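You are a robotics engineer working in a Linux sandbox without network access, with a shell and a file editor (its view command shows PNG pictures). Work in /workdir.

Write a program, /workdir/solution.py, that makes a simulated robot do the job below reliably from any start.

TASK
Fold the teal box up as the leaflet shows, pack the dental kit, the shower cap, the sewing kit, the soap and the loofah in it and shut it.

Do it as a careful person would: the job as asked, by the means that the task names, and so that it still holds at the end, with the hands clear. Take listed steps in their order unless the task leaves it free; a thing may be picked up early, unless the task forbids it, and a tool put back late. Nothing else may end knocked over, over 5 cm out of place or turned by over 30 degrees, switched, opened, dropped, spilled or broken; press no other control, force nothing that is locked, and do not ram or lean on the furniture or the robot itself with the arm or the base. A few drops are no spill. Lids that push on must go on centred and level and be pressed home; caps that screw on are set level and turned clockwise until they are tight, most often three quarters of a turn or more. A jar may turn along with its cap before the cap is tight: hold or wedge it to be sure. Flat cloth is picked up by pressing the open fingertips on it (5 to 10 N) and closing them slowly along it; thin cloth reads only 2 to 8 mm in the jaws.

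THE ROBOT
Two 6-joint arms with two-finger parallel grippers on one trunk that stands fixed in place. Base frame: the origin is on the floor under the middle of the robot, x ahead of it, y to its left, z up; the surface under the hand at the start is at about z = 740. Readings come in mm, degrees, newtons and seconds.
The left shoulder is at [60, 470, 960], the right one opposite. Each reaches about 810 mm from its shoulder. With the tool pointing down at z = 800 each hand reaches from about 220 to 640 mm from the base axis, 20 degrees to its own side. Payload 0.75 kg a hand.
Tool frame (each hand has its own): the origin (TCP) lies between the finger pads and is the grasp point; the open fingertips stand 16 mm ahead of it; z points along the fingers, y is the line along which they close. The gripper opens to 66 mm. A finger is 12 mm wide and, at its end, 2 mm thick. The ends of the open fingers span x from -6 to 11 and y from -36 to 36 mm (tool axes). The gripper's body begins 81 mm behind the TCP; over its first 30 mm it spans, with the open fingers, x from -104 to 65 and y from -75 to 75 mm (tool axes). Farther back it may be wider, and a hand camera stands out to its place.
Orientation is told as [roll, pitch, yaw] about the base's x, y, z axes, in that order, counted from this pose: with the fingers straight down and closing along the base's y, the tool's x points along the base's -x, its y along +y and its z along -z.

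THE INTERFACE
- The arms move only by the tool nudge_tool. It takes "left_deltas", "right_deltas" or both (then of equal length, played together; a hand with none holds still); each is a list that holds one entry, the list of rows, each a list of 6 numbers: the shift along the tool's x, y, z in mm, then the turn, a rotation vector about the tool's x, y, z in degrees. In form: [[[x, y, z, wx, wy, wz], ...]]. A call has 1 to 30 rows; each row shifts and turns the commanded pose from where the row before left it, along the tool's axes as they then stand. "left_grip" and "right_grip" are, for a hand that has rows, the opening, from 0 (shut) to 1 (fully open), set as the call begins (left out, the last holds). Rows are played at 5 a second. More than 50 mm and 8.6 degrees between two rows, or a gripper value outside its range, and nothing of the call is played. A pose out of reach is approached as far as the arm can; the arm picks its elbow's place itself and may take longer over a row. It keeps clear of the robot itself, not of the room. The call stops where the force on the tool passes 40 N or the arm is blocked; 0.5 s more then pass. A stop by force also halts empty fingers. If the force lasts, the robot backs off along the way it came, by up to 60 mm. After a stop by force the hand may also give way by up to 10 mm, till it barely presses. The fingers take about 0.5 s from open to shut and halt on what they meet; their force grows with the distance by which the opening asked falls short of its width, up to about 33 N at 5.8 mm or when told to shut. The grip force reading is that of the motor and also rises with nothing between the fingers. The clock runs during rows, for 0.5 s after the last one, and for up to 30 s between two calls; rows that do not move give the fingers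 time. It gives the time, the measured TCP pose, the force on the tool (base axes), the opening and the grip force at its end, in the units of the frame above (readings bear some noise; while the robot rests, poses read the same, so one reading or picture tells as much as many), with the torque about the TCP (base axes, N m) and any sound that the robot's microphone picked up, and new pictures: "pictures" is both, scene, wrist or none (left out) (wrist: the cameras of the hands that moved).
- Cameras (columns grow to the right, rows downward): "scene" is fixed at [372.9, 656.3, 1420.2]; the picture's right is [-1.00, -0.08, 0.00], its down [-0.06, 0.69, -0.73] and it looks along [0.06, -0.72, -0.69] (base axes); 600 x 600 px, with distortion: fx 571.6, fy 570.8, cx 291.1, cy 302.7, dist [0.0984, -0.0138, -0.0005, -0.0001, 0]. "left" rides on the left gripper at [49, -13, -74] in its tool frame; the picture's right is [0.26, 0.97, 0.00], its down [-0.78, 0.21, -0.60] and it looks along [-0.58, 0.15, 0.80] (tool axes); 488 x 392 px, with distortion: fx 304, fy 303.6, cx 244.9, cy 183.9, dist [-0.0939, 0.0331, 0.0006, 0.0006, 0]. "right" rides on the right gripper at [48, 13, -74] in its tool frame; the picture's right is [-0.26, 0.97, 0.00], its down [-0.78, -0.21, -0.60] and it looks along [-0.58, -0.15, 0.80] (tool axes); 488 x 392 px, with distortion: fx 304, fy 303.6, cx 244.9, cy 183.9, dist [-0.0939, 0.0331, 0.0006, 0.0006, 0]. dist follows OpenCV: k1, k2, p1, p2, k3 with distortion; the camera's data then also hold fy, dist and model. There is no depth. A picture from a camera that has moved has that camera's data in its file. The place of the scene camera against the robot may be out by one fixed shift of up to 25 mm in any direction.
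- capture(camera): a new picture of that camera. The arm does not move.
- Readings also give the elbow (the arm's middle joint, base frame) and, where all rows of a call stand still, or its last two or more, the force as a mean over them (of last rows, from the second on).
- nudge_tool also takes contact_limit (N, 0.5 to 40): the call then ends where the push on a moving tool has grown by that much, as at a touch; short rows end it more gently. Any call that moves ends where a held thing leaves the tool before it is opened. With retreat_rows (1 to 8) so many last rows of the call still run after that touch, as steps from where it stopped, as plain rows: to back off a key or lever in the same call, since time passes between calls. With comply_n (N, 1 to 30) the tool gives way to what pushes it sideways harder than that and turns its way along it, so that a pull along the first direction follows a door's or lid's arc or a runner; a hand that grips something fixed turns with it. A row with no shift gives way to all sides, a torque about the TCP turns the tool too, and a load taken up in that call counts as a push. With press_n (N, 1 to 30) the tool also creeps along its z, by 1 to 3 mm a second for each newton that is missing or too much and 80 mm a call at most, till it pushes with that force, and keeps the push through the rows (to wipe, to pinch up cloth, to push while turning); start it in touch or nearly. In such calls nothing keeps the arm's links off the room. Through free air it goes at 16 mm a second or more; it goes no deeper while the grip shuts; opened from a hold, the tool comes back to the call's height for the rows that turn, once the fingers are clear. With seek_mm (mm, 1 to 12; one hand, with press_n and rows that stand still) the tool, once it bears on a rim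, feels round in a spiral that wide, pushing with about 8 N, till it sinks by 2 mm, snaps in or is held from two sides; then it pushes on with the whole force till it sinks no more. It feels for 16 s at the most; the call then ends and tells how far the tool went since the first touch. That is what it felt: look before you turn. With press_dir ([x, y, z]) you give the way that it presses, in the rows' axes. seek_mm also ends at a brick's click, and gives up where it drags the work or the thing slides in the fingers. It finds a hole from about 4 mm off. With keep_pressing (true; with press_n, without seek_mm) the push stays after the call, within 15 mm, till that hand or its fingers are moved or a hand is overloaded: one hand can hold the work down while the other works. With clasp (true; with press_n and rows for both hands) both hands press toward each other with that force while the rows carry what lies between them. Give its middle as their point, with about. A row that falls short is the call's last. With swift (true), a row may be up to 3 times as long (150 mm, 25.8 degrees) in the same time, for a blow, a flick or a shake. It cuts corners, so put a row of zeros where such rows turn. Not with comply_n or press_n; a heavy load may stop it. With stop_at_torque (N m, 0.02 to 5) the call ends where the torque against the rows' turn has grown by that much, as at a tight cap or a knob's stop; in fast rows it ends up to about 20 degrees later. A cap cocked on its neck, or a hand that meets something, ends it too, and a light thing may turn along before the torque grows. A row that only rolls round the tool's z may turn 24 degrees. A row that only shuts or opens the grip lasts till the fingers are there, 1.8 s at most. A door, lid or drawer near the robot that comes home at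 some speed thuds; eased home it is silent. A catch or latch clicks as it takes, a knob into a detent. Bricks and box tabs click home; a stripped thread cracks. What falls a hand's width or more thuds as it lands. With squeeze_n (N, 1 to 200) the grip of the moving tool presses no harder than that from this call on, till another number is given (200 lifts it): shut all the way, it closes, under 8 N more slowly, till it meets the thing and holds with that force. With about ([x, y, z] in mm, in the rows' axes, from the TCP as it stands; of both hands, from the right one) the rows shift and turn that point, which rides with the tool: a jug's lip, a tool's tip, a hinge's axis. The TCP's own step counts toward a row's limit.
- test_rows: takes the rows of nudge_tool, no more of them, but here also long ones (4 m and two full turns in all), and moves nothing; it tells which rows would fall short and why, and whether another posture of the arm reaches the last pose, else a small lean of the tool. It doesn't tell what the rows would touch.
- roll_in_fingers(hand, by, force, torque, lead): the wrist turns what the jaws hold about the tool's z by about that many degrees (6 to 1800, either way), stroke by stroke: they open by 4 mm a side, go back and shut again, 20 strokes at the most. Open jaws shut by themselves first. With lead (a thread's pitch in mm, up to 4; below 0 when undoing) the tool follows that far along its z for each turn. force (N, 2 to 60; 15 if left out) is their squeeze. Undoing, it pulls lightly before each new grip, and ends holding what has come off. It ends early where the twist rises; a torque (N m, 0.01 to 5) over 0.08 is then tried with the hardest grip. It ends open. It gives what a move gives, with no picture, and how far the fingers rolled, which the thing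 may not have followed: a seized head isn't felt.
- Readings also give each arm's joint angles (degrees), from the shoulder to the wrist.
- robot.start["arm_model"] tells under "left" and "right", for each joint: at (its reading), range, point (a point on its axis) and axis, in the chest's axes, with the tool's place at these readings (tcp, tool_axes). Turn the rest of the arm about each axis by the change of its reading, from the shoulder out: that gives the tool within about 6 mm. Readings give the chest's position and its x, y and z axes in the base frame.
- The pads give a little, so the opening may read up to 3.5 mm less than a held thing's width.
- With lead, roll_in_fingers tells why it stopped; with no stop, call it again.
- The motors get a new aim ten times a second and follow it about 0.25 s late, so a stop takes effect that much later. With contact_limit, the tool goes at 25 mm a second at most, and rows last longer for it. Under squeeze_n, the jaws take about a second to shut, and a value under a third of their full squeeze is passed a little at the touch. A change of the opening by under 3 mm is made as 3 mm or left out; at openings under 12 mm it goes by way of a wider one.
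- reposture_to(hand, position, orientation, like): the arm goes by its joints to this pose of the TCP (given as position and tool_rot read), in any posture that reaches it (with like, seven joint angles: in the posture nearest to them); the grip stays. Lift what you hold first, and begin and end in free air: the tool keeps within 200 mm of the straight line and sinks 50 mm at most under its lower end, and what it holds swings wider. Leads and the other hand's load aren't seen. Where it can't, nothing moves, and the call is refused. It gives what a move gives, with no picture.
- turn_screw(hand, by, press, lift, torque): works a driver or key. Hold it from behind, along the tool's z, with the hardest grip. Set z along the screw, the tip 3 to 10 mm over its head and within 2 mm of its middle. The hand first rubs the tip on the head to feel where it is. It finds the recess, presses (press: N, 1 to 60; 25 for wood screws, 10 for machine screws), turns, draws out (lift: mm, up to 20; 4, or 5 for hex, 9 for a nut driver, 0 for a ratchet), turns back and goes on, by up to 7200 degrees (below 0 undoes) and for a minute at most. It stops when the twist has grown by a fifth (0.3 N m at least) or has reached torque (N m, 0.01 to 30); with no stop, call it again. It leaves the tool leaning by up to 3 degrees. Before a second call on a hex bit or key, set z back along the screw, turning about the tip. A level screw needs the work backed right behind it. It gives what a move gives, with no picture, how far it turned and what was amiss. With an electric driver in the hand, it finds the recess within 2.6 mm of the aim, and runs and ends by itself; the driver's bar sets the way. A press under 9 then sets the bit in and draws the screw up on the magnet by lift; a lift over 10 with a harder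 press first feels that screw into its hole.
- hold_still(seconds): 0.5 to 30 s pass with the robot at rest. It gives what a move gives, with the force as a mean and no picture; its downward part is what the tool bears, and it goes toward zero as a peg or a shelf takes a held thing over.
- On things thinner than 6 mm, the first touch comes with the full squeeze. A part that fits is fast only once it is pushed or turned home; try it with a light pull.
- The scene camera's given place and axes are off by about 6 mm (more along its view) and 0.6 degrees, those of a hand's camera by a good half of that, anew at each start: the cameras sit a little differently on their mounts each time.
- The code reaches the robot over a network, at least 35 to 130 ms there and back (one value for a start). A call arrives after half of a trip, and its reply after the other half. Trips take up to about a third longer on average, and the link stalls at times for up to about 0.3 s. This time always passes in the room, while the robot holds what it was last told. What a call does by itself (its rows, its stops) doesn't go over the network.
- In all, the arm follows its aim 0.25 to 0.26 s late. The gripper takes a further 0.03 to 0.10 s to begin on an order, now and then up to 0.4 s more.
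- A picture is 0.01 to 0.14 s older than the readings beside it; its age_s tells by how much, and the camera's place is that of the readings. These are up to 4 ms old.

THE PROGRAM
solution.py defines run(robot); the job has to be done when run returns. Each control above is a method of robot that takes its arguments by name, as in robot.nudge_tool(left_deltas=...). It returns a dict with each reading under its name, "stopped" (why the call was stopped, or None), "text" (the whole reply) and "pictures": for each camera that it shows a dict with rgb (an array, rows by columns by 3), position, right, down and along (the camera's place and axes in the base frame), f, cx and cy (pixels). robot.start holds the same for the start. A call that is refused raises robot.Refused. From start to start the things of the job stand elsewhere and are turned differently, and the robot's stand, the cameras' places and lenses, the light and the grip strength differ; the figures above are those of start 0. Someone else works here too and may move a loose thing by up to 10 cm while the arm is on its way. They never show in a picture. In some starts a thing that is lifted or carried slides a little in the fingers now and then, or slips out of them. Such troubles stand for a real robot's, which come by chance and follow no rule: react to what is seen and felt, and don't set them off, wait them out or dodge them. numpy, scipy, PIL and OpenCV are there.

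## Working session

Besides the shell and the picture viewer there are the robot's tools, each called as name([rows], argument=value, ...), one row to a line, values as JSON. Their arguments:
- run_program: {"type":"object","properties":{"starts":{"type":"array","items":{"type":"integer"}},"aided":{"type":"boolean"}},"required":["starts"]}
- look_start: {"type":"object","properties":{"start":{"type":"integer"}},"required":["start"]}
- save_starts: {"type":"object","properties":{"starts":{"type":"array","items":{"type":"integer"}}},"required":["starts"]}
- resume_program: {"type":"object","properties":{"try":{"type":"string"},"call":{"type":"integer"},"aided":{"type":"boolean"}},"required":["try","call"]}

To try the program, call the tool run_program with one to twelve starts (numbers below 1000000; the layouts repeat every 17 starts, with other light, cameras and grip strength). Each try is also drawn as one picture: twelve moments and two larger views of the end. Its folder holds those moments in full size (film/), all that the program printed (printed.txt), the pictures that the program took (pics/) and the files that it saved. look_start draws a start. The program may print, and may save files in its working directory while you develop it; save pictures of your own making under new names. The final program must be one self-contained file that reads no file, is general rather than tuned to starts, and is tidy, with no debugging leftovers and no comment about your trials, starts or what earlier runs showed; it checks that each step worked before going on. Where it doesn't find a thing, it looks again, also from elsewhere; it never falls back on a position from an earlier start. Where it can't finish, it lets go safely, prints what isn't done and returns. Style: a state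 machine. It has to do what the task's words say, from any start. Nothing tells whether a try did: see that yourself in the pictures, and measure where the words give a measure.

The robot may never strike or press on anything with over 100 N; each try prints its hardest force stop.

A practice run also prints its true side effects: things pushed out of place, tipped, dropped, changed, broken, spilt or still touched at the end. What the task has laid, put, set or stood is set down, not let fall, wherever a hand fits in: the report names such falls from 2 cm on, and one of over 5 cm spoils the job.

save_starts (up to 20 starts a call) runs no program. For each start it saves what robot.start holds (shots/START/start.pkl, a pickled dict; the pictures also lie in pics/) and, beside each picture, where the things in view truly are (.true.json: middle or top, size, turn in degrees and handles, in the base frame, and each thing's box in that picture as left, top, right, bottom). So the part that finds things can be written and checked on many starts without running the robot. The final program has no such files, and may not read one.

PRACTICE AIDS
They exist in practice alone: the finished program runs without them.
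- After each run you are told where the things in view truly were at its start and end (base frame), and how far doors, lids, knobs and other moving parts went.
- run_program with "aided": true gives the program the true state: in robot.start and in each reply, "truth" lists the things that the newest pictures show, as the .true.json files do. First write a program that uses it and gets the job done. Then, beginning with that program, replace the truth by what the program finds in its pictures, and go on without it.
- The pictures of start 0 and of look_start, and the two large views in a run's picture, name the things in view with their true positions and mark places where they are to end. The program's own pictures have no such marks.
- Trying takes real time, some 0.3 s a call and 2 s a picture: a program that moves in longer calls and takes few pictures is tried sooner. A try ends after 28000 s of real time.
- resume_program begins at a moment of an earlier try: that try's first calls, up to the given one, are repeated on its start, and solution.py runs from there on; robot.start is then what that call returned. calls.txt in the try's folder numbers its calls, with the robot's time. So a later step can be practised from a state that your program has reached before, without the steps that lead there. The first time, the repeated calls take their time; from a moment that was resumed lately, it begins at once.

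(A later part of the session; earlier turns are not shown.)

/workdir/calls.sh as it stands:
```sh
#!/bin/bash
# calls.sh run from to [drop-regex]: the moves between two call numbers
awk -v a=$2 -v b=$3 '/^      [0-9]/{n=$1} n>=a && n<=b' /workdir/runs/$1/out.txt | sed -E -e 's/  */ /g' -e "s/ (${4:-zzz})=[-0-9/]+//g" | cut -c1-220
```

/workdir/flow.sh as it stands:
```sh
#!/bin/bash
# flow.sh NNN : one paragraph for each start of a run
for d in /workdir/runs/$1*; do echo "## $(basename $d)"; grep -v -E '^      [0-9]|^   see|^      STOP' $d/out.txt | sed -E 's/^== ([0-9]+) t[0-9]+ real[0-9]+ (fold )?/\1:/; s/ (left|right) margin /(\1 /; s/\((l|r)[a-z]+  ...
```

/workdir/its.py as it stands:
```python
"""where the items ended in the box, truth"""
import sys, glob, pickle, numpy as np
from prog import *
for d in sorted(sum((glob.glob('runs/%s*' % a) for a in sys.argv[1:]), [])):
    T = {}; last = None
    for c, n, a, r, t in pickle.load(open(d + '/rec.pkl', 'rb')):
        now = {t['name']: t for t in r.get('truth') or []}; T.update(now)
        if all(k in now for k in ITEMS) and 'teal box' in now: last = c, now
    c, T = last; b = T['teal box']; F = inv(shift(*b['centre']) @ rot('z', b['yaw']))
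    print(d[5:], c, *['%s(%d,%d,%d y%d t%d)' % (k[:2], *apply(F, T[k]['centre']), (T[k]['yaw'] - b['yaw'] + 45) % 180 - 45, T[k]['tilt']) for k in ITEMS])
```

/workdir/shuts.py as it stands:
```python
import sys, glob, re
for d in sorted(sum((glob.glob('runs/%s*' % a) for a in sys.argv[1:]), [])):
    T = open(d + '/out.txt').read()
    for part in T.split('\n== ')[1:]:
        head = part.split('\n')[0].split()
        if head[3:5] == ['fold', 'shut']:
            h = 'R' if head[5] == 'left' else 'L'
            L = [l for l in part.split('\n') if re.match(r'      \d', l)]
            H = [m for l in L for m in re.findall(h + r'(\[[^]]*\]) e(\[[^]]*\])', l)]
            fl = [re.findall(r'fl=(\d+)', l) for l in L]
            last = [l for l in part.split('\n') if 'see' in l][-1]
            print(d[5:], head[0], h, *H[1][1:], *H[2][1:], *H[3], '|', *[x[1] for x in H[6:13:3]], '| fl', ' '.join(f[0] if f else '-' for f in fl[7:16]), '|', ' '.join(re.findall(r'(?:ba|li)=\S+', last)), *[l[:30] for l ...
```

```bash
cd /workdir; ./calls.sh 096_start133 700 930 'fr|to|in|R|L|rfe|lfe' | grep -v -E 'see [0-9]+ (dental|shower|sewing|soap|loofah)' | cut -c1-200
```

```text
 768 L[-14 115 256] e[1 1 -1] F[5 -3 2] g66 R[43 -78 90] e[-2 1 1] F[-4 -7 2] g8 322,157,742/-11/0 li=42 fl=43 rbe=89 rw=95 lw=96
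 772 R[43 -78 67] e[-2 1 0] F[-6 -8 4] g0 322,157,742/-11/0 li=42 fl=43 rbe=89 lw=96
 773 R[47 -77 64] e[2 1 5] F[-3 -5 5] g0 322,157,741/-11/0 li=42 fl=43 rbe=89 lw=96
 774 R[48 -76 63] e[3 2 5] F[1 2 22] g0 322,157,741/-11/0 li=42 fl=43 rbe=89 lw=96
 776 L[27 1 255] e[0 0 -1] F[-3 -6 1] g66 R[-163 -63 63] e[2 -3 5] F[3 -2 24] g0 322,157,741/-11/0 li=42 fl=43 rbe=89 lw=96
 777 L[24 3 174] e[1 2 -3] F[-1 0 3] g66 R[-163 -63 63] e[2 -3 5] F[2 -2 24] g0 322,157,741/-11/0 li=42 fl=43 rw=95 lbe=89 lw=96
 778 L[-139 8 154] e[-1 1 -1] F[-1 -1 6] g66 R[-162 -63 61] e[2 -3 3] F[5 0 24] g0 321,153,742/-11/0 li=61 fl=43 rw=92 lw=96
 779 L[-119 6 123] e[3 2 -3] F[4 4 2] g66 R[-163 -63 61] e[2 -3 3] F[-2 5 24] g0 321,153,742/-11/0 li=68 fl=56 rw=92 lw=96
 780 L[-125 1 121] e[-3 -1 5] F[4 7 11] g58 R[-163 -63 61] e[2 -3 3] F[2 2 22] g0 321,153,741/-11/0 li=70 fl=52 rw=92 lw=96
 781 L[-130 2 123] e[-9 2 13] F[3 9 22] g50 R[-163 -63 61] e[2 -3 2] F[13 -5 20] g0 322,153,741/-11/0 li=70 fl=51 rw=92 lw=96
 782 L[-134 -2 122] e[-10 -1 21] F[8 16 34] g49 R[-163 -63 61] e[2 -3 2] F[11 -4 20] g0 322,153,741/-11/0 li=70 fl=51 rw=92 lw=96
 STOP stopped in row 2 (left hand): the force on the tool passed its limit at 42 N (the readings are from after the stop); the commanded pose is now the measured one
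 783 L[-135 -2 123] e[0 0 0] F[0 0 3] g50 R[-163 -63 61] e[0 0 0] F[3 -1 0] g0 322,153,742/-11/0 li=70 fl=51 rw=92 lw=96
shut: stopped in row 2 (left hand): the force on the tool passed its limit at 42 N (the readings are from after the stop); the commanded pose is now the measured one
 784 L[-13 -48 122] e[0 0 0] F[-1 -1 0] g64 321,152,742/-11/0 li=69 fl=51 rw=92 lw=96
 785 L[-12 -50 262] e[1 -1 1] F[1 0 -5] g64 321,152,742/-11/0 ba=47 fl=52 rbe=88 rw=92
 787 R[48 -76 61] e[0 0 0] F[1 3 -1] g0 321,152,742/-11/0 ba=47 fl=52 rbe=88 rw=92
 788 R[76 -106 149] e[0 -1 1] F[0 0 -4] g0 321,152,742/-11/0 li=44 fl=52 rw=92 lw=96
 789 L[-193 -31 236] e[-3 1 -1] F[3 -7 0] g64 R[56 -147 204] e[-5 2 2] F[4 11 0] g66 321,152,742/-11/0 li=44 fl=52 rw=92 lw=96
 see 793 box [324.5 151.2 -10.7 0. ] err [ 3.5 -0.8] 0.3 tilt 0 moved 4 ba=50/47 li=39/44 fl=56/52 rbe=90/88 rw=93/92 lbe=90/89 lw=97/96
== 793 t1329 real49 inspect
 794 L[56 -11 313] e[2 0 0] F[-10 3 -3] g64 321,152,742/-11/0 li=44 fl=52 rw=92 lw=96
 795 R[25 -30 227] e[0 0 1] F[0 -4 1] g66 321,152,742/-11/0 li=44 fl=52 rw=92 lw=96
 see 798 box [325. 149.8 -11. 0. ] err [ 4. -2.2] 0.0 tilt 0 moved 2 ba=45/47 li=45/44 fl=55/52 rbe=90/88 rw=93/92 lbe=90/89 lw=95/96
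== 798 t1338 real58 fold shut left margin 17
 799 L[-17 105 259] e[-2 1 0] F[5 -4 2] g64 R[45 -80 89] e[0 -1 1] F[-5 -7 3] g0 321,152,742/-11/0 li=44 fl=52 rbe=88 rw=92 lw=96
 803 R[46 -79 67] e[1 -1 0] F[-6 -9 4] g0 321,152,742/-11/0 li=44 fl=52 rbe=88 lw=96
 804 R[43 -76 63] e[-2 2 5] F[-3 -6 5] g0 321,152,742/-11/0 li=44 fl=52 rbe=88 lw=96
 805 R[46 -78 64] e[1 0 5] F[-4 -9 5] g0 321,152,742/-11/0 li=44 fl=52 rbe=88 lw=96
 806 R[48 -77 63] e[3 1 4] F[0 3 24] g0 321,152,742/-11/0 li=44 fl=52 rbe=88 lw=96
 808 L[19 3 258] e[2 1 -1] F[-4 -6 0] g64 R[-163 -63 63] e[2 -3 4] F[3 -1 25] g0 321,152,742/-11/0 li=44 fl=52 rbe=88 lw=96
 809 L[17 5 177] e[1 3 -2] F[-1 0 4] g64 R[-163 -63 63] e[2 -3 4] F[3 0 25] g0 321,152,742/-11/0 li=44 fl=52 rw=92 lbe=89 lw=96
 810 L[-137 9 155] e[2 0 0] F[1 0 8] g64 R[-163 -63 61] e[2 -3 3] F[4 0 23] g0 321,148,743/-11/1 li=61 fl=52 rw=92 lw=94
 811 L[-120 5 124] e[2 0 -2] F[5 3 0] g66 R[-163 -63 61] e[2 -3 3] F[-2 4 23] g0 321,148,742/-11/0 li=67 fl=57 rw=95 lw=94
 812 L[-124 3 121] e[-1 0 4] F[3 3 10] g58 R[-162 -63 61] e[3 -3 2] F[-2 6 24] g0 321,148,741/-11/0 li=70 fl=55 rw=95 lw=94
 813 L[-129 4 124] e[-8 3 14] F[2 8 19] g49 R[-162 -63 61] e[3 -3 2] F[9 -1 22] g0 321,148,741/-11/0 li=70 fl=55 rw=95 lw=94
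 814 L[-134 0 122] e[-9 0 20] F[6 14 34] g49 R[-162 -63 61] e[3 -3 2] F[7 -1 21] g0 321,148,741/-11/0 li=70 fl=55 rw=95 lw=94
 STOP stopped in row 3 (left hand): the force on the tool passed its limit at 41 N (the readings are from after the stop); the commanded pose is now the measured one
 815 L[-135 0 122] e[0 0 0] F[-1 -1 3] g49 R[-162 -63 61] e[0 0 0] F[1 -2 0] g0 321,148,742/-11/0 li=70 fl=55 rw=95 lw=94
shut: stopped in row 3 (left hand): the force on the tool passed its limit at 41 N (the readings are from after the stop); the commanded pose is now the measured one
 816 L[-15 -49 122] e[0 0 0] F[0 -1 -2] g63 321,148,742/-11/0 li=68 fl=55 rw=95 lw=94
 817 L[-15 -48 260] e[-1 1 0] F[0 1 -4] g63 321,148,742/-11/0 ba=47 fl=52 rbe=89 rw=95
 819 R[48 -75 61] e[0 0 0] F[-1 -1 -1] g0 321,148,742/-11/0 ba=47 fl=52 rbe=89 rw=95
 820 R[76 -104 148] e[1 0 1] F[0 0 -4] g0 321,147,742/-11/0 li=44 fl=52 rw=95 lw=94
 821 L[-191 -33 239] e[-2 1 2] F[3 -7 0] g66 R[59 -148 202] e[-3 0 0] F[3 10 0] g66 321,147,742/-11/0 li=44 fl=52 rw=95 lw=94
 see 825 box [323.6 146. -11. 0. ] err [ 2.6 -1. ] -0.0 tilt 0 moved 4 ba=50/47 li=40/44 fl=56/52 rbe=90/89 rw=94/95 lbe=90/89 lw=96/94
== 825 t1375 real113 inspect
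 826 L[53 -9 313] e[-1 2 0] F[-9 3 -2] g66 321,147,742/-11/0 li=44 fl=52 rw=95 lw=94
 827 R[25 -32 226] e[0 -1 0] F[-1 -11 -1] g66 321,147,742/-11/0 li=44 fl=52 rw=95 lw=94
 see 830 box [323.3 145.6 -11.5 0. ] err [ 2.3 -1.4] -0.5 tilt 0 moved 1 ba=46/47 li=44/44 fl=55/52 rbe=90/89 rw=95/95 lbe=90/89 lw=94/94
== 830 t1385 real123 fold shut left margin 16
 831 L[-42 106 259] e[3 3 -1] F[5 -3 2] g66 R[15 -80 88] e[0 -1 0] F[0 0 2] g0 321,147,742/-11/0 li=44 fl=52 rbe=89 lw=94
 835 R[16 -78 69] e[1 1 1] F[-4 -8 4] g0 321,147,742/-11/0 li=44 fl=52 rbe=89 lw=94
 836 R[14 -77 63] e[-1 1 5] F[-4 -6 5] g0 321,147,742/-11/0 li=44 fl=52 rbe=89 lw=94
 837 R[14 -75 61] e[-1 3 2] F[0 1 25] g0 320,144,741/-12/0 li=43 fl=52 rbe=89 lw=94
 839 L[17 0 258] e[1 -1 -1] F[-4 -5 1] g66 R[-162 -59 61] e[3 1 2] F[2 -1 24] g0 320,144,741/-12/0 li=43 fl=52 rbe=89 lw=94
 840 L[18 2 176] e[2 1 -3] F[0 -1 2] g66 R[-161 -59 61] e[3 1 2] F[2 -1 24] g0 320,144,741/-12/0 li=43 fl=52 rw=95 lw=94
 841 L[-139 10 153] e[0 1 -2] F[0 -2 4] g66 R[-161 -59 61] e[3 1 2] F[1 0 26] g0 320,143,742/-12/0 li=62 fl=52 rw=95 lw=95
 842 L[-122 6 125] e[1 1 -1] F[4 4 3] g66 R[-161 -59 61] e[4 1 2] F[9 -3 22] g0 320,143,741/-12/0 li=66 fl=56 rw=95 lw=95
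 843 L[-128 3 125] e[-5 0 8] F[3 7 15] g58 R[-161 -59 61] e[4 1 2] F[4 0 22] g0 320,143,741/-12/0 li=66 fl=59 rw=95 lw=95
 844 L[-121 5 108] e[0 3 -1] F[-1 4 2] g49 R[-161 -59 61] e[4 1 2] F[11 -4 24] g0 320,143,741/-12/0 li=69 fl=115 rw=95 lw=95
 845 L[-123 2 100] e[1 1 -1] F[0 5 4] g49 R[-161 -59 61] e[4 1 2] F[6 -2 24] g0 320,143,741/-12/0 li=71 fl=118 rw=95 lw=95
 846 L[-126 1 90] e[2 1 0] F[3 7 3] g49 R[-161 -59 61] e[4 1 2] F[6 -1 24] g0 320,143,741/-12/0 li=75 fl=118 rw=95 lw=95
 847 L[-131 -1 69] e[1 1 1] F[2 6 3] g49 R[-161 -59 61] e[4 1 2] F[6 0 24] g0 320,143,741/-12/0 li=83 fl=120 rw=95 lw=95
 848 L[-139 -7 73] e[3 -6 5] F[-5 -4 -1] g66 R[-161 -59 61] e[4 1 2] F[5 -2 24] g0 320,143,741/-12/0 li=82 fl=105 rw=95 lw=95
 849 L[-142 -4 75] e[2 -6 5] F[-5 -3 0] g66 R[-161 -59 60] e[4 1 2] F[5 -3 24] g0 320,143,741/-12/0 li=84 fl=107 rw=95 lw=95
 850 R[-162 -59 61] e[3 1 3] F[1 0 2] g0 320,143,742/-12/0 li=84 fl=104 rw=95 lw=95
 851 R[-197 -89 141] e[-4 -1 -4] F[0 0 -4] g0 320,141,742/-13/0 li=84 fl=92 rw=95 lbe=90 lw=95
 852 L[-143 -2 71] e[0 -5 4] F[-6 -4 -2] g66 320,141,742/-13/0 ba=87 li=88 fl=90 lbe=90 lw=95
 853 L[-144 0 57] e[-1 -3 -2] F[-3 1 8] g66 320,141,741/-13/0 ba=88 li=95 fl=85 lbe=90 lw=95
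 854 L[-144 0 57] e[-1 -3 -2] F[-4 -2 8] g66 320,141,741/-13/0 ba=88 li=95 fl=85 lbe=90 lw=95
 855 L[-144 0 66] e[-2 -4 0] F[1 1 -6] g66 320,141,742/-13/0 ba=88 li=95 fl=85 lbe=90 lw=95
 856 L[-144 -2 147] e[-2 -6 -1] F[1 0 -5] g66 320,141,742/-13/0 li=95 fl=85 rw=95 lw=95
 857 L[-198 17 152] e[1 0 -1] F[2 -5 -1] g66 R[53 -127 217] e[1 -1 0] F[-4 -12 -2] g66 320,141,742/-13/0 li=95 fl=85 rw=95 lbe=90 lw=95
 see 860 box [320.3 138.6 -13. 0. ] err [ 0.3 -2.4] -0.0 tilt 0 moved 9 ba=83/88 li=97/95 fl=90/85 rbe=90/89 rw=93/95 lbe=90/90 lw=92/95
== end 860 t1429 real198 ['back', 'dental kit', 'flap', 'front', 'inner', 'left', 'left_back_ear', 'left_front_ear', 'left_wing', 'loofah', 'right', 'right_back_ear', 'right_front_ear', 'right_wing', 
```

```bash
cd /workdir && echo '{"troubles": 10, "folds": 5, "real": 3600}' > cfg.json; cp -r src src_097
```

```text
(no output)
```

run_program(starts=[119,120,121,123,125,126,134,144], aided=true)

```text
start 119: the program ran to its end; ended at 1146 s after 637 calls; force stops 0; side effects: none; picture: runs/097_start119/film.png
truly, at the start (base frame, mm): teal box middle [330.0, 3.0, 741.0], turned -4.0 degrees; dental kit middle [268.0, -315.0, 758.0], turned 85.0 degrees; teal box inside top [330.0, 5.0, 743.0], turned -4.0 degrees; shower cap middle [346.0, -369.0, 758.0], turned 85.0 degrees; sewing kit middle [353.0, -274.0, 756.0], turned 85.0 degrees; soap middle [433.0, -376.0, 757.0], turned 85.0 degrees; loofah middle [441.0, -281.0, 759.0], turned 85.0 degrees; teal box left side middle [203.0, 12.0, 741.0], turned to 0.0 degrees (shut 90.0, open 0.0); teal box front wall middle [322.0, -109.0, 741.0], turned to -0.0 degrees (shut 90.0, open 0.0); teal box left front ear middle [195.0, -100.0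, 741.0], turned to -0.0 degrees (shut 90.0, open 0.0); teal box wall top middle [320.0, -138.0, 741.0], turned to -0.0 degrees (shut 90.0, open 0.0); teal box back wall middle [338.0, 115.0, 741.0], turned to -0.0 degrees (shut 90.0, open 0.0); teal box left back ear middle [212.0, 123.0, 741.0], turned to 0.0 degrees (shut 90.0, open 0.0); teal box inner wall middle [318.0, -166.0, 741.0], turned to -0.0 degrees (shut 90.0, open 0.0); teal box right side middle [457.0, -6.0, 741.0], turned to 0.0 degrees (shut 90.0, open 0.0); sundries board middle [359.0, -322.0, 744.0], turned 85.0 degrees
truly, at the end (base frame, mm): sundries board middle [359.0, -322.0, 744.0], turned 85.0 degrees; teal box back wall middle [366.0, 116.0, 767.0], turned to 87.6 degrees (shut 90.0, open 0.0)
truly, parts that move: teal box left side turns from 90 (shut) to 0 (open) degrees: 0 at the start, 0 to 152.4 on the way, 90.1 at the end; teal box front wall turns from 90 (shut) to 0 (open) degrees: -0 at the start, -0 to 90.5 on the way, 89.5 at the end; teal box left front ear turns from 90 (shut) to 0 (open) degrees: -0 at the start, -40.8 to 163.4 on the way, 89.6 at the end; teal box wall top turns from 90 (shut) to 0 (open) degrees: -0 at the start, -0 to 119.6 on the way, 95 at the end; teal box back wall turns from 90 (shut) to 0 (open) degrees: -0 at the start, -0.6 to 90.5 on the way, 87.6 at the end; teal box left back ear turns from 90 (shut) to 0 (open) degrees: 0 at the start, -41.1 to 162.9 on the way, 89.5 at the end; teal box inner wall turns from 90 (shut) to 0 (open) degrees: -0 at the start, -0 to 110.1 on the way, 84.2 at the end; teal box right side turns from 90 (shut) to 0 (open) degrees: 0 at the start, 0 to 160.5 on the way, 90 at the end

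start 120: the program ran to its end; ended at 736 s after 437 calls; force stops 0; side effects: none; picture: runs/097_start120/film.png
truly, at the start (base frame, mm): teal box middle [349.0, 67.0, 741.0], turned -27.0 degrees; dental kit middle [275.0, -440.0, 758.0], turned 158.0 degrees; teal box inside top [350.0, 69.0, 743.0], turned -27.0 degrees; shower cap middle [350.0, -382.0, 758.0], turned 158.0 degrees; sewing kit middle [261.0, -346.0, 756.0], turned 158.0 degrees; soap middle [383.0, -300.0, 757.0], turned 158.0 degrees; loofah middle [293.0, -265.0, 759.0], turned 158.0 degrees; teal box front wall middle [299.0, -33.0, 741.0], turned to -0.0 degrees (shut 90.0, open 0.0); teal box wall top middle [286.0, -59.0, 741.0], turned to -0.0 degrees (shut 90.0, open 0.0); teal box inner wall middle [273.0, -84.0, 741.0], turned to -0.0 degrees (shut 90.0, open 0.0); teal box left front ear middle [185.0, 23.0, 741.0], turned to -0.0 degrees (shut 90.0, open 0.0); teal box right front ear middle [412.0, -90.0, 741.0], turned to -0.0 degrees (shut 90.0, open 0.0); teal box left side middle [235.0, 124.0, 741.0], turned to 0.0 degrees (shut 90.0, open 0.0); teal box right side middle [463.0, 10.0, 741.0], turned to 0.0 degrees (shut 90.0, open 0.0); teal box back wall middle [399.0, 167.0, 741.0], turned to -0.0 degrees (shut 90.0, open 0.0); teal box left back ear middle [286.0, 224.0, 741.0], turned to 0.0 degrees (shut 90.0, open 0.0)
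truly, at the end (base frame, mm): teal box middle [330.0, 30.0, 742.0], turned -23.0 degrees; dental kit middle [275.0, -440.0, 758.0], turned 158.0 degrees; teal box inside top [330.0, 31.0, 743.0], turned -23.0 degrees; shower cap middle [350.0, -382.0, 758.0], turned 158.0 degrees; sewing kit middle [261.0, -346.0, 756.0], turned 158.0 degrees; soap middle [383.0, -300.0, 757.0], turned 158.0 degrees; loofah middle [293.0, -265.0, 759.0], turned 158.0 degrees; teal box left front ear middle [230.0, -19.0, 767.0], turned to 88.8 degrees (shut 90.0, open 0.0); teal box left side middle [237.0, 70.0, 767.0], turned to 90.0 degrees (shut 90.0, open 0.0); teal box front wall middle [285.0, -74.0, 742.0], turned to 0.1 degrees (shut 90.0, open 0.0); teal box wall top middle [274.0, -100.0, 742.0], turned to -0.1 degrees (shut 90.0, open 0.0); teal box inner wall middle [263.0, -126.0, 742.0], turned to -0.0 degrees (shut 90.0, open 0.0); teal box right front ear middle [363.0, -76.0, 767.0], turned to 89.1 degrees (shut 90.0, open 0.0); teal box left back ear middle [296.0, 135.0, 767.0], turned to 90.3 degrees (shut 90.0, open 0.0); teal box right side middle [423.0, -11.0, 767.0], turned to 89.6 degrees (shut 90.0, open 0.0); teal box right back ear middle [430.0, 77.0, 767.0], turned to 90.6 degrees (shut 90.0, open 0.0)
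truly, parts that move: teal box front wall turns from 90 (shut) to 0 (open) degrees: -0 at the start, -1.2 to 2.8 on the way, 0.1 at the end; teal box wall top turns from 90 (shut) to 0 (open) degrees: -0 at the start, -0.3 to 0.9 on the way, -0.1 at the end; teal box inner wall turns from 90 (shut) to 0 (open) degrees: -0 at the start, -0.2 to 0.8 on the way, -0 at the end; teal box left front ear turns from 90 (shut) to 0 (open) degrees: -0 at the start, -78.8 to 156.2 on the way, 88.8 at the end; teal box right front ear turns from 90 (shut) to 0 (open) degrees: -0 at the start, -77.3 to 158.1 on the way, 89.1 at the end; teal box left side turns from 90 (shut) to 0 (open) degrees: 0 at the start, 0 to 161.2 on the way, 90 at the end; teal box right side turns from 90 (shut) to 0 (open) degrees: 0 at the start, 0 to 160.7 on the way, 89.6 at the end; teal box back wall turns from 90 (shut) to 0 (open) degrees: -0 at the start, -0.7 to 0.1 on the way, -0 at the end

start 121: the program ran to its end; ended at 1227 s after 715 calls; force stops 1, the hardest at 42 N; side effects: none; picture: runs/097_start121/film.png
truly, at the start (base frame, mm): teal box middle [274.0, 194.0, 741.0], turned 43.0 degrees; dental kit middle [569.0, 12.0, 758.0], turned -25.0 degrees; teal box inside top [273.0, 196.0, 743.0], turned 43.0 degrees; shower cap middle [490.0, -42.0, 758.0], turned -25.0 degrees; sewing kit middle [577.0, -83.0, 756.0], turned -25.0 degrees; soap middle [453.0, -122.0, 757.0], turned -25.0 degrees; loofah middle [540.0, -162.0, 759.0], turned -25.0 degrees; teal box left front ear middle [257.0, 25.0, 741.0], turned to -0.0 degrees (shut 90.0, open 0.0); teal box front wall middle [350.0, 112.0, 741.0], turned to -0.0 degrees (shut 90.0, open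 0.0); teal box wall top middle [370.0, 90.0, 741.0], turned to -0.0 degrees (shut 90.0, open 0.0); teal box inner wall middle [389.0, 70.0, 741.0], turned to -0.0 degrees (shut 90.0, open 0.0); teal box right side middle [368.0, 280.0, 741.0], turned to 0.0 degrees (shut 90.0, open 0.0); teal box left side middle [181.0, 108.0, 741.0], turned to 0.0 degrees (shut 90.0, open 0.0); teal box right front ear middle [444.0, 198.0, 741.0], turned to -0.0 degrees (shut 90.0, open 0.0); teal box back wall middle [198.0, 277.0, 741.0], turned to -0.0 degrees (shut 90.0, open 0.0); teal box right back ear middle [292.0, 363.0, 741.0], turned to 0.0 degrees (shut 90.0, open 0.0)
truly, at the end (base frame, mm): teal box middle [335.0, 49.0, 742.0], turned -23.0 degrees; teal box inside top [336.0, 51.0, 743.0], turned -23.0 degrees; welcome box leaflet middle [549.0, 446.0, 873.0], turned -56.0 degrees; teal box back wall middle [370.0, 129.0, 767.0], turned to 87.6 degrees (shut 90.0, open 0.0)
truly, parts that move: teal box left front ear turns from 90 (shut) to 0 (open) degrees: -0 at the start, -74.5 to 157.6 on the way, 89.6 at the end; teal box front wall turns from 90 (shut) to 0 (open) degrees: -0 at the start, -0 to 90.5 on the way, 89.5 at the end; teal box wall top turns from 90 (shut) to 0 (open) degrees: -0 at the start, -0 to 131 on the way, 95 at the end; teal box inner wall turns from 90 (shut) to 0 (open) degrees: -0 at the start, -0 to 109 on the way, 84.2 at the end; teal box right side turns from 90 (shut) to 0 (open) degrees: 0 at the start, 0 to 161.1 on the way, 89.8 at the end; teal box left side turns from 90 (shut) to 0 (open) degrees: 0 at the start, 0 to 159.8 on the way, 90 at the end; teal box right front ear turns from 90 (shut) to 0 (open) degrees: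 -0 at the start, -77.7 to 157.4 on the way, 89.6 at the end; teal box back wall turns from 90 (shut) to 0 (open) degrees: -0 at the start, -2 to 88.9 on the way, 87.6 at the end

start 123: the program ran to its end; ended at 1055 s after 606 calls; force stops 0; side effects: none; picture: runs/097_start123/film.png
truly, at the start (base frame, mm): teal box middle [421.0, 94.0, 741.0], turned 26.0 degrees; dental kit middle [503.0, -210.0, 758.0], turned -2.0 degrees; teal box inside top [420.0, 96.0, 743.0], turned 26.0 degrees; shower cap middle [453.0, -291.0, 758.0], turned -2.0 degrees; sewing kit middle [549.0, -293.0, 756.0], turned -2.0 degrees; soap middle [451.0, -379.0, 757.0], turned -2.0 degrees; loofah middle [547.0, -381.0, 759.0], turned -2.0 degrees; teal box left side middle [307.0, 37.0, 741.0], turned to 0.0 degrees (shut 90.0, open 0.0); teal box left front ear middle [357.0, -63.0, 741.0], turned to -0.0 degrees (shut 90.0, open 0.0); teal box left back ear middle [257.0, 138.0, 741.0], turned to 0.0 degrees (shut 90.0, open 0.0); teal box front wall middle [471.0, -6.0, 741.0], turned to -0.0 degrees (shut 90.0, open 0.0); teal box back wall middle [371.0, 195.0, 741.0], turned to -0.0 degrees (shut 90.0, open 0.0); teal box wall top middle [484.0, -32.0, 741.0], turned to -0.0 degrees (shut 90.0, open 0.0); teal box inner wall middle [496.0, -58.0, 741.0], turned to -0.0 degrees (shut 90.0, open 0.0); teal box right side middle [535.0, 151.0, 741.0], turned to 0.0 degrees (shut 90.0, open 0.0); sundries board middle [501.0, -302.0, 744.0], turned -2.0 degrees
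truly, at the end (base frame, mm): teal box middle [345.0, -38.0, 742.0], turned -34.0 degrees; sundries board middle [501.0, -302.0, 744.0], turned -2.0 degrees; teal box wall top middle [299.0, -107.0, 792.0], turned to 94.9 degrees (shut 90.0, open 0.0); teal box front wall middle [297.0, -110.0, 767.0], turned to 89.5 degrees (shut 90.0, open 0.0); teal box right side middle [429.0, -95.0, 767.0], turned to 90.1 degrees (shut 90.0, open 0.0); teal box inner wall middle [301.0, -104.0, 767.0], turned to 84.3 degrees (shut 90.0, open 0.0); teal box lid flap middle [303.0, -101.0, 769.0], turned to 86.5 degrees (shut 90.0, open 0.0)
truly, parts that move: teal box left side turns from 90 (shut) to 0 (open) degrees: 0 at the start, 0 to 159.7 on the way, 89.8 at the end; teal box left front ear turns from 90 (shut) to 0 (open) degrees: -0 at the start, -74.2 to 157.4 on the way, 89.6 at the end; teal box left back ear turns from 90 (shut) to 0 (open) degrees: 0 at the start, -74.2 to 162 on the way, 89.5 at the end; teal box front wall turns from 90 (shut) to 0 (open) degrees: -0 at the start, -2.2 to 90.5 on the way, 89.5 at the end; teal box back wall turns from 90 (shut) to 0 (open) degrees: -0 at the start, -0.7 to 91.4 on the way, 87.6 at the end; teal box wall top turns from 90 (shut) to 0 (open) degrees: -0 at the start, -0.2 to 119.3 on the way, 94.9 at the end; teal box inner wall turns from 90 (shut) to 0 (open) degrees: -0 at the start, -0 to 109.8 on the way, 84.3 at the end; teal box right side turns from 90 (shut) to 0 (open) degrees: 0 at the start, 0 to 160.6 on the way, 90.1 at the end

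start 125: the program ran to its end; ended at 1416 s after 803 calls; force stops 1, the hardest at 40 N; side effects: none; picture: runs/097_start125/film.png
truly, at the start (base frame, mm): teal box middle [290.0, 231.0, 741.0], turned 44.0 degrees; dental kit middle [444.0, -115.0, 758.0], turned 142.0 degrees; teal box inside top [288.0, 232.0, 743.0], turned 44.0 degrees; shower cap middle [532.0, -80.0, 758.0], turned 142.0 degrees; sewing kit middle [457.0, -21.0, 756.0], turned 142.0 degrees; soap middle [587.0, -11.0, 757.0], turned 142.0 degrees; loofah middle [511.0, 49.0, 759.0], turned 142.0 degrees; teal box right side middle [381.0, 319.0, 741.0], turned to 0.0 degrees (shut 90.0, open 0.0); teal box front wall middle [368.0, 150.0, 741.0], turned to -0.0 degrees (shut 90.0, open 0.0); teal box right front ear middle [459.0, 238.0, 741.0], turned to -0.0 degrees (shut 90.0, open 0.0); teal box wall top middle [388.0, 129.0, 741.0], turned to -0.0 degrees (shut 90.0, open 0.0); sundries board middle [501.0, -42.0, 744.0], turned 142.0 degrees; teal box left front ear middle [277.0, 62.0, 741.0], turned to -0.0 degrees (shut 90.0, open 0.0); teal box back wall middle [211.0, 311.0, 741.0], turned to -0.0 degrees (shut 90.0, open 0.0); teal box inner wall middle [408.0, 109.0, 741.0], turned to -0.0 degrees (shut 90.0, open 0.0); teal box right back ear middle [303.0, 399.0, 741.0], turned to 0.0 degrees (shut 90.0, open 0.0)
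truly, at the end (base frame, mm): teal box middle [334.0, 237.0, 742.0], turned -34.0 degrees; teal box inside top [335.0, 238.0, 743.0], turned -34.0 degrees; welcome box leaflet middle [571.0, 509.0, 873.0], turned -47.0 degrees; teal box back wall middle [383.0, 309.0, 767.0], turned to 87.7 degrees (shut 90.0, open 0.0); teal box left lid wing middle [258.0, 293.0, 770.0], turned to 96.7 degrees (shut 90.0, open 0.0); teal box lid middle [338.0, 242.0, 789.0], turned to 94.4 degrees (shut 90.0, open 0.0); teal box left side middle [249.0, 294.0, 767.0], turned to 89.8 degrees (shut 90.0, open 0.0); teal box right lid wing middle [415.0, 187.0, 770.0], turned to 95.9 degrees (shut 90.0, open 0.0); teal box right side middle [418.0, 180.0, 767.0], turned to 89.8 degrees (shut 90.0, open 0.0); teal box wall top middle [287.0, 167.0, 792.0], turned to 95.0 degrees (shut 90.0, open 0.0); teal box lid flap middle [292.0, 174.0, 765.0], turned to 85.3 degrees (shut 90.0, open 0.0); teal box inner wall middle [289.0, 171.0, 767.0], turned to 84.2 degrees (shut 90.0, open 0.0); teal box front wall middle [285.0, 165.0, 767.0], turned to 89.5 degrees (shut 90.0, open 0.0)
truly, parts that move: teal box right side turns from 90 (shut) to 0 (open) degrees: 0 at the start, 0 to 160.6 on the way, 89.8 at the end; teal box front wall turns from 90 (shut) to 0 (open) degrees: -0 at the start, -1.2 to 90.6 on the way, 89.5 at the end; teal box right front ear turns from 90 (shut) to 0 (open) degrees: -0 at the start, -76.3 to 159.7 on the way, 89.6 at the end; teal box wall top turns from 90 (shut) to 0 (open) degrees: -0 at the start, -0.2 to 127 on the way, 95 at the end; teal box left front ear turns from 90 (shut) to 0 (open) degrees: -0 at the start, -73.9 to 157.9 on the way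, 89.6 at the end; teal box back wall turns from 90 (shut) to 0 (open) degrees: -0 at the start, -1.8 to 91.4 on the way, 87.7 at the end; teal box inner wall turns from 90 (shut) to 0 (open) degrees: -0 at the start, -0 to 102.8 on the way, 84.2 at the end; teal box right back ear turns from 90 (shut) to 0 (open) degrees: 0 at the start, -76.2 to 161.8 on the way, 90.1 at the end

start 126: the program ran to its end; ended at 1086 s after 598 calls; force stops 0; side effects: none; picture: runs/097_start126/film.png
truly, at the start (base frame, mm): teal box middle [379.0, 50.0, 741.0], turned 11.0 degrees; dental kit middle [334.0, -379.0, 758.0], turned 101.0 degrees; teal box inside top [379.0, 52.0, 743.0], turned 11.0 degrees; shower cap middle [424.0, -411.0, 758.0], turned 101.0 degrees; sewing kit middle [406.0, -317.0, 756.0], turned 101.0 degrees; soap middle [510.0, -395.0, 757.0], turned 101.0 degrees; loofah middle [492.0, -300.0, 759.0], turned 101.0 degrees; teal box left side middle [255.0, 25.0, 741.0], turned to 0.0 degrees (shut 90.0, open 0.0); teal box left front ear middle [277.0, -85.0, 741.0], turned to -0.0 degrees (shut 90.0, open 0.0); teal box front wall middle [402.0, -60.0, 741.0], turned to -0.0 degrees (shut 90.0, open 0.0); teal box wall top middle [407.0, -88.0, 741.0], turned to -0.0 degrees (shut 90.0, open 0.0); teal box inner wall middle [413.0, -116.0, 741.0], turned to -0.0 degrees (shut 90.0, open 0.0); teal box left back ear middle [233.0, 135.0, 741.0], turned to 0.0 degrees (shut 90.0, open 0.0); teal box back wall middle [357.0, 160.0, 741.0], turned to -0.0 degrees (shut 90.0, open 0.0); teal box right side middle [504.0, 75.0, 741.0], turned to 0.0 degrees (shut 90.0, open 0.0); teal box right front ear middle [526.0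, -35.0, 741.0], turned to -0.0 degrees (shut 90.0, open 0.0)
truly, at the end (base frame, mm): sundries board middle [425.0, -362.0, 744.0], turned 101.0 degrees; teal box wall top middle [326.0, 104.0, 792.0], turned to 94.8 degrees (shut 90.0, open 0.0); teal box front wall middle [325.0, 107.0, 767.0], turned to 89.5 degrees (shut 90.0, open 0.0); teal box inner wall middle [328.0, 101.0, 767.0], turned to 84.3 degrees (shut 90.0, open 0.0); teal box lid flap middle [330.0, 97.0, 769.0], turned to 86.5 degrees (shut 90.0, open 0.0)
truly, parts that move: teal box left side turns from 90 (shut) to 0 (open) degrees: 0 at the start, 0 to 160.4 on the way, 90 at the end; teal box left front ear turns from 90 (shut) to 0 (open) degrees: -0 at the start, -76.4 to 163.7 on the way, 89.6 at the end; teal box front wall turns from 90 (shut) to 0 (open) degrees: -0 at the start, -0 to 90.6 on the way, 89.5 at the end; teal box wall top turns from 90 (shut) to 0 (open) degrees: -0 at the start, -0 to 121.8 on the way, 94.8 at the end; teal box inner wall turns from 90 (shut) to 0 (open) degrees: -0 at the start, -0 to 109.4 on the way, 84.3 at the end; teal box left back ear turns from 90 (shut) to 0 (open) degrees: 0 at the start, -76.3 to 158 on the way, 85.9 at the end; teal box back wall turns from 90 (shut) to 0 (open) degrees: -0 at the start, -2 to 91.4 on the way, 87.6 at the end; teal box right side turns from 90 (shut) to 0 (open) degrees: 0 at the start, 0 to 160.5 on the way, 89.8 at the end

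start 134: the program ran to its end; ended at 1013 s after 598 calls; force stops 1, the hardest at 47 N; side effects: none; picture: runs/097_start134/film.png
truly, at the start (base frame, mm): teal box middle [381.0, 82.0, 741.0], turned 17.0 degrees; dental kit middle [558.0, -394.0, 758.0], turned -118.0 degrees; teal box inside top [380.0, 84.0, 743.0], turned 17.0 degrees; shower cap middle [508.0, -313.0, 758.0], turned -118.0 degrees; sewing kit middle [463.0, -398.0, 756.0], turned -118.0 degrees; soap middle [430.0, -273.0, 757.0], turned -118.0 degrees; loofah middle [385.0, -358.0, 759.0], turned -118.0 degrees; sundries board middle [477.0, -351.0, 744.0], turned -118.0 degrees; teal box left side middle [259.0, 44.0, 741.0], turned to 0.0 degrees (shut 90.0, open 0.0); teal box left front ear middle [293.0, -63.0, 741.0], turned to -0.0 degrees (shut 90.0, open 0.0); teal box front wall middle [414.0, -25.0, 741.0], turned to -0.0 degrees (shut 90.0, open 0.0); teal box left back ear middle [226.0, 151.0, 741.0], turned to 0.0 degrees (shut 90.0, open 0.0); teal box wall top middle [423.0, -53.0, 741.0], turned to -0.0 degrees (shut 90.0, open 0.0); teal box inner wall middle [432.0, -80.0, 741.0], turned to -0.0 degrees (shut 90.0, open 0.0); teal box back wall middle [347.0, 189.0, 741.0], turned to -0.0 degrees (shut 90.0, open 0.0); teal box right side middle [502.0, 120.0, 741.0], turned to 0.0 degrees (shut 90.0, open 0.0)
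truly, at the end (base frame, mm): sundries board middle [476.0, -351.0, 744.0], turned -118.0 degrees; teal box left back ear middle [394.0, 119.0, 767.0], turned to 89.5 degrees (shut 90.0, open 0.0); teal box back wall middle [464.0, 99.0, 767.0], turned to 87.7 degrees (shut 90.0, open 0.0)
truly, parts that move: teal box left side turns from 90 (shut) to 0 (open) degrees: 0 at the start, 0 to 161.1 on the way, 90.7 at the end; teal box left front ear turns from 90 (shut) to 0 (open) degrees: -0 at the start, -78.1 to 158.9 on the way, 89.6 at the end; teal box front wall turns from 90 (shut) to 0 (open) degrees: -0 at the start, -2.6 to 90.5 on the way, 89.5 at the end; teal box left back ear turns from 90 (shut) to 0 (open) degrees: 0 at the start, -78.2 to 159.8 on the way, 89.5 at the end; teal box wall top turns from 90 (shut) to 0 (open) degrees: -0 at the start, -0.4 to 122.4 on the way, 95 at the end; teal box inner wall turns from 90 (shut) to 0 (open) degrees: -0 at the start, -0 to 106 on the way, 84.2 at the end; teal box back wall turns from 90 (shut) to 0 (open) degrees: -0 at the start, -1.1 to 90.1 on the way, 87.7 at the end; teal box right side turns from 90 (shut) to 0 (open) degrees: 0 at the start, 0 to 160.4 on the way, 89.8 at the end

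start 144: the program ran to its end; ended at 1215 s after 721 calls; force stops 1, the hardest at 40 N; side effects: none; picture: runs/097_start144/film.png
truly, at the start (base frame, mm): teal box middle [287.0, 174.0, 741.0], turned 38.0 degrees; dental kit middle [604.0, -9.0, 758.0], turned -54.0 degrees; teal box inside top [286.0, 175.0, 743.0], turned 38.0 degrees; shower cap middle [510.0, -18.0, 758.0], turned -54.0 degrees; sewing kit middle [566.0, -96.0, 756.0], turned -54.0 degrees; soap middle [438.0, -70.0, 757.0], turned -54.0 degrees; loofah middle [495.0, -148.0, 759.0], turned -54.0 degrees; teal box right side middle [387.0, 252.0, 741.0], turned to 0.0 degrees (shut 90.0, open 0.0); teal box right front ear middle [456.0, 164.0, 741.0], turned to -0.0 degrees (shut 90.0, open 0.0); welcome box leaflet middle [591.0, 422.0, 873.0], turned -46.0 degrees; teal box right back ear middle [317.0, 340.0, 741.0], turned to 0.0 degrees (shut 90.0, open 0.0); teal box front wall middle [356.0, 85.0, 741.0], turned to -0.0 degrees (shut 90.0, open 0.0); teal box wall top middle [374.0, 63.0, 741.0], turned to -0.0 degrees (shut 90.0, open 0.0); teal box back wall middle [217.0, 262.0, 741.0], turned to -0.0 degrees (shut 90.0, open 0.0); teal box inner wall middle [391.0, 40.0, 741.0], turned to -0.0 degrees (shut 90.0, open 0.0); teal box left front ear middle [256.0, 7.0, 741.0], turned to -0.0 degrees (shut 90.0, open 0.0)
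truly, at the end (base frame, mm): welcome box leaflet middle [591.0, 422.0, 873.0], turned -46.0 degrees; teal box back wall middle [384.0, 200.0, 767.0], turned to 87.6 degrees (shut 90.0, open 0.0); teal box left lid wing middle [259.0, 182.0, 771.0], turned to 96.1 degrees (shut 90.0, open 0.0); teal box left side middle [251.0, 182.0, 767.0], turned to 89.8 degrees (shut 90.0, open 0.0); teal box lid middle [340.0, 133.0, 791.0], turned to 93.5 degrees (shut 90.0, open 0.0)
truly, parts that move: teal box right side turns from 90 (shut) to 0 (open) degrees: 0 at the start, 0 to 160.5 on the way, 89.8 at the end; teal box right front ear turns from 90 (shut) to 0 (open) degrees: -0 at the start, -75.6 to 162.1 on the way, 89.6 at the end; teal box right back ear turns from 90 (shut) to 0 (open) degrees: 0 at the start, -75.6 to 162.4 on the way, 90.4 at the end; teal box front wall turns from 90 (shut) to 0 (open) degrees: -0 at the start, -1.1 to 90.5 on the way, 89.5 at the end; teal box wall top turns from 90 (shut) to 0 (open) degrees: -0 at the start, -0.2 to 131.7 on the way, 94.9 at the end; teal box back wall turns from 90 (shut) to 0 (open) degrees: -0 at the start, -0.9 to 91.3 on the way, 87.6 at the end; teal box inner wall turns from 90 (shut) to 0 (open) degrees: -0 at the start, -0 to 108.7 on the way, 84.3 at the end; teal box left front ear turns from 90 (shut) to 0 (open) degrees: -0 at the start, -78.1 to 153.8 on the way, 89.6 at the end
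```

```bash
cd /workdir; ./flow.sh 097 | sed -E 's/[0-9]+:(right|left|rfe|lfe|rbe|lbe|front|inner|tabs|back)\([lr][0-9]+\) //g'; python3 shuts.py 097; python3 its.py 097
```

```text
## 097_start119
0:survey 56:mv 344:flap(r28) 374:mv 386:rwing(l28) 418:lwing(r28) 451:set_out 476:pack 498:pack 519:pack 525:pack 546:pack 567:pack 589:mv 601:inspect 606:shut(l15) 636:finish The box is folded, packed and shut. == end 637 t1146 real1633  
## 097_start120
0:survey 25:mv 72:mv 198:mv == end 437 t736 real1085  
## 097_start121
0:survey 59:mv 59:make_room 92:mv 214:mv 369:mv 381:rwing(l28) 413:lwing(r21) 445:flap(l28) 475:set_out 487:put_board_back 527:review 535:pack 555:pack 577:pack 598:pack 621:pack 644:pack 667:mv 679:inspect 683:shut(l15) 714:finish The box is folded, packed and shut. == end 715 t1227 real1680  
## 097_start123
0:survey 134:mv 280:mv 320:rwing(l17) 353:mv 365:lwing(r28) 398:flap(l28) 430:set_out 443:pack 465:pack 486:pack Trouble: the sewing kit is not between the jaws 499:review 507:pack 529:pack 550:pack 571:inspect 575:shut(l17) 605:finish The box is folded, packed and shut. == end 606 t1055 real1480  
## 097_start125
0:survey 59:mv 59:make_room 92:mv 215:mv 338:mv 380:lwing(r26) 412:mv 424:rwing(l27) 457:flap(r28) 489:set_out 504:put_board_back 548:review 556:put_board_back 583:review 591:pack 610:pack 632:pack 653:pack 675:pack 695:pack 716:pack 735:pack 756:mv 768:inspect 772:shut(l15) 802:finish The box is folded, packed and shut. == end 803 t1416 real1890  
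## 097_start126
0:survey 59:mv 316:flap(r28) 346:mv 359:rwing(l28) 392:lwing(r28) 426:set_out 438:pack 461:pack 482:pack 504:pack 526:pack 549:mv 561:inspect 566:shut(r17) 596:finish The box is folded, packed and shut. == end 598 t1086 real1537  
## 097_start134
0:survey 145:mv 323:mv 335:rwing(l28) 368:lwing(r28) 401:flap(l28) 432:set_out 444:pack 465:pack 486:pack 508:pack 529:pack 550:mv 562:inspect 566:shut(l17) 597:finish The box is folded, packed and shut. == end 598 t1013 real1463  
## 097_start144
0:survey 57:mv 125:mv 125:make_room 158:mv 244:mv 373:mv 385:rwing(l28) 416:lwing(r23) 449:flap(l28) 478:set_out 490:put_board_back 524:review 534:pack 557:pack 578:pack 602:pack 627:pack 651:pack 673:mv 685:inspect 690:shut(l15) 720:finish The box is folded, packed and shut. == end 721 t1215 real1714  
097_start119 606 R [0 0 0] [0 0 0] [48 -78 54] [2 1 -4] | [1 -2 -4] [1 -2 -4] [1 -2 -4] | fl 70 82 108 108 108 108 100 101 92 | ba=85/88 li=94/94
097_start121 683 R [2 -2 0] [-3 1 -1] [44 -76 56] [-1 2 -3] | [2 1 -3] [2 1 -3] [2 1 -3] | fl 67 81 106 107 107 108 94 92 91 | ba=84/88 li=95/94
097_start123 575 R [1 -1 -1] [-2 0 1] [45 -79 53] [0 0 -5] | [-1 1 -6] [-1 0 -6] [-1 0 -6] | fl 70 89 116 117 117 119 100 100 96 | ba=84/88 li=95/93
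097_start125 772 R [2 1 2] [-2 0 -1] [45 -78 55] [0 1 -3] | [0 0 -4] [0 0 -4] [0 0 -4] | fl 68 88 115 117 117 118 104 108 106 | ba=84/88 li=102/94
097_start126 566 L [-1 -2 0] [1 1 1] [-45 -77 55] [0 1 -4] | [1 0 -4] [1 0 -4] [1 0 -4] | fl 70 85 107 110 110 111 100 100 97 | ba=85/88 li=95/93
097_start134 566 R [0 0 0] [0 1 1] [47 -76 57] [2 2 -2] | [2 -2 -2] [2 -2 -2] [2 -2 -2] | fl 68 80 101 105 106 106 101 101 98 | ba=84/88 li=96/95
097_start144 690 R [-1 -1 1] [0 0 0] [46 -77 56] [1 1 -2] | [1 -2 -2] [2 -2 -2] [2 -2 -2] | fl 67 78 105 109 109 109 92 92 92 | ba=85/88 li=93/94
097_start119 635 de(0,60,11 y0 t0) sh(-37,14,11 y-1 t0) se(38,13,10 y0 t0) so(-44,-37,11 y0 t0) lo(36,-40,12 y0 t0)
097_start120 437 de(133,-454,16 y1 t0) sh(179,-371,16 y1 t0) se(83,-373,14 y1 t0) so(177,-283,15 y1 t0) lo(81,-286,17 y1 t0)
097_start121 711 de(5,64,11 y-1 t0) sh(46,18,11 y0 t0) se(-32,16,10 y0 t0) so(-39,-39,11 y-1 t0) lo(46,-43,12 y0 t0)
097_start123 604 de(6,64,11 y0 t0) sh(-38,19,11 y0 t0) se(47,11,10 y0 t0) so(43,-35,11 y-1 t0) lo(-29,-34,12 y0 t0)
097_start125 801 de(0,66,11 y0 t0) sh(37,17,11 y90 t0) se(37,-37,10 y0 t0) so(-33,8,11 y90 t0) lo(-36,-42,12 y0 t0)
097_start126 595 de(-1,67,12 y0 t0) sh(38,17,12 y-1 t0) se(-50,21,10 y0 t0) so(-45,-37,12 y0 t0) lo(32,-42,13 y-1 t0)
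097_start134 596 de(1,61,11 y0 t0) sh(-42,13,11 y1 t0) se(44,7,10 y0 t0) so(-43,-41,11 y0 t0) lo(36,-47,12 y0 t0)
097_start144 719 de(0,65,11 y0 t0) sh(-40,-40,11 y0 t0) se(-42,15,10 y0 t0) so(43,15,11 y0 t0) lo(36,-47,12 y0 t0)
```

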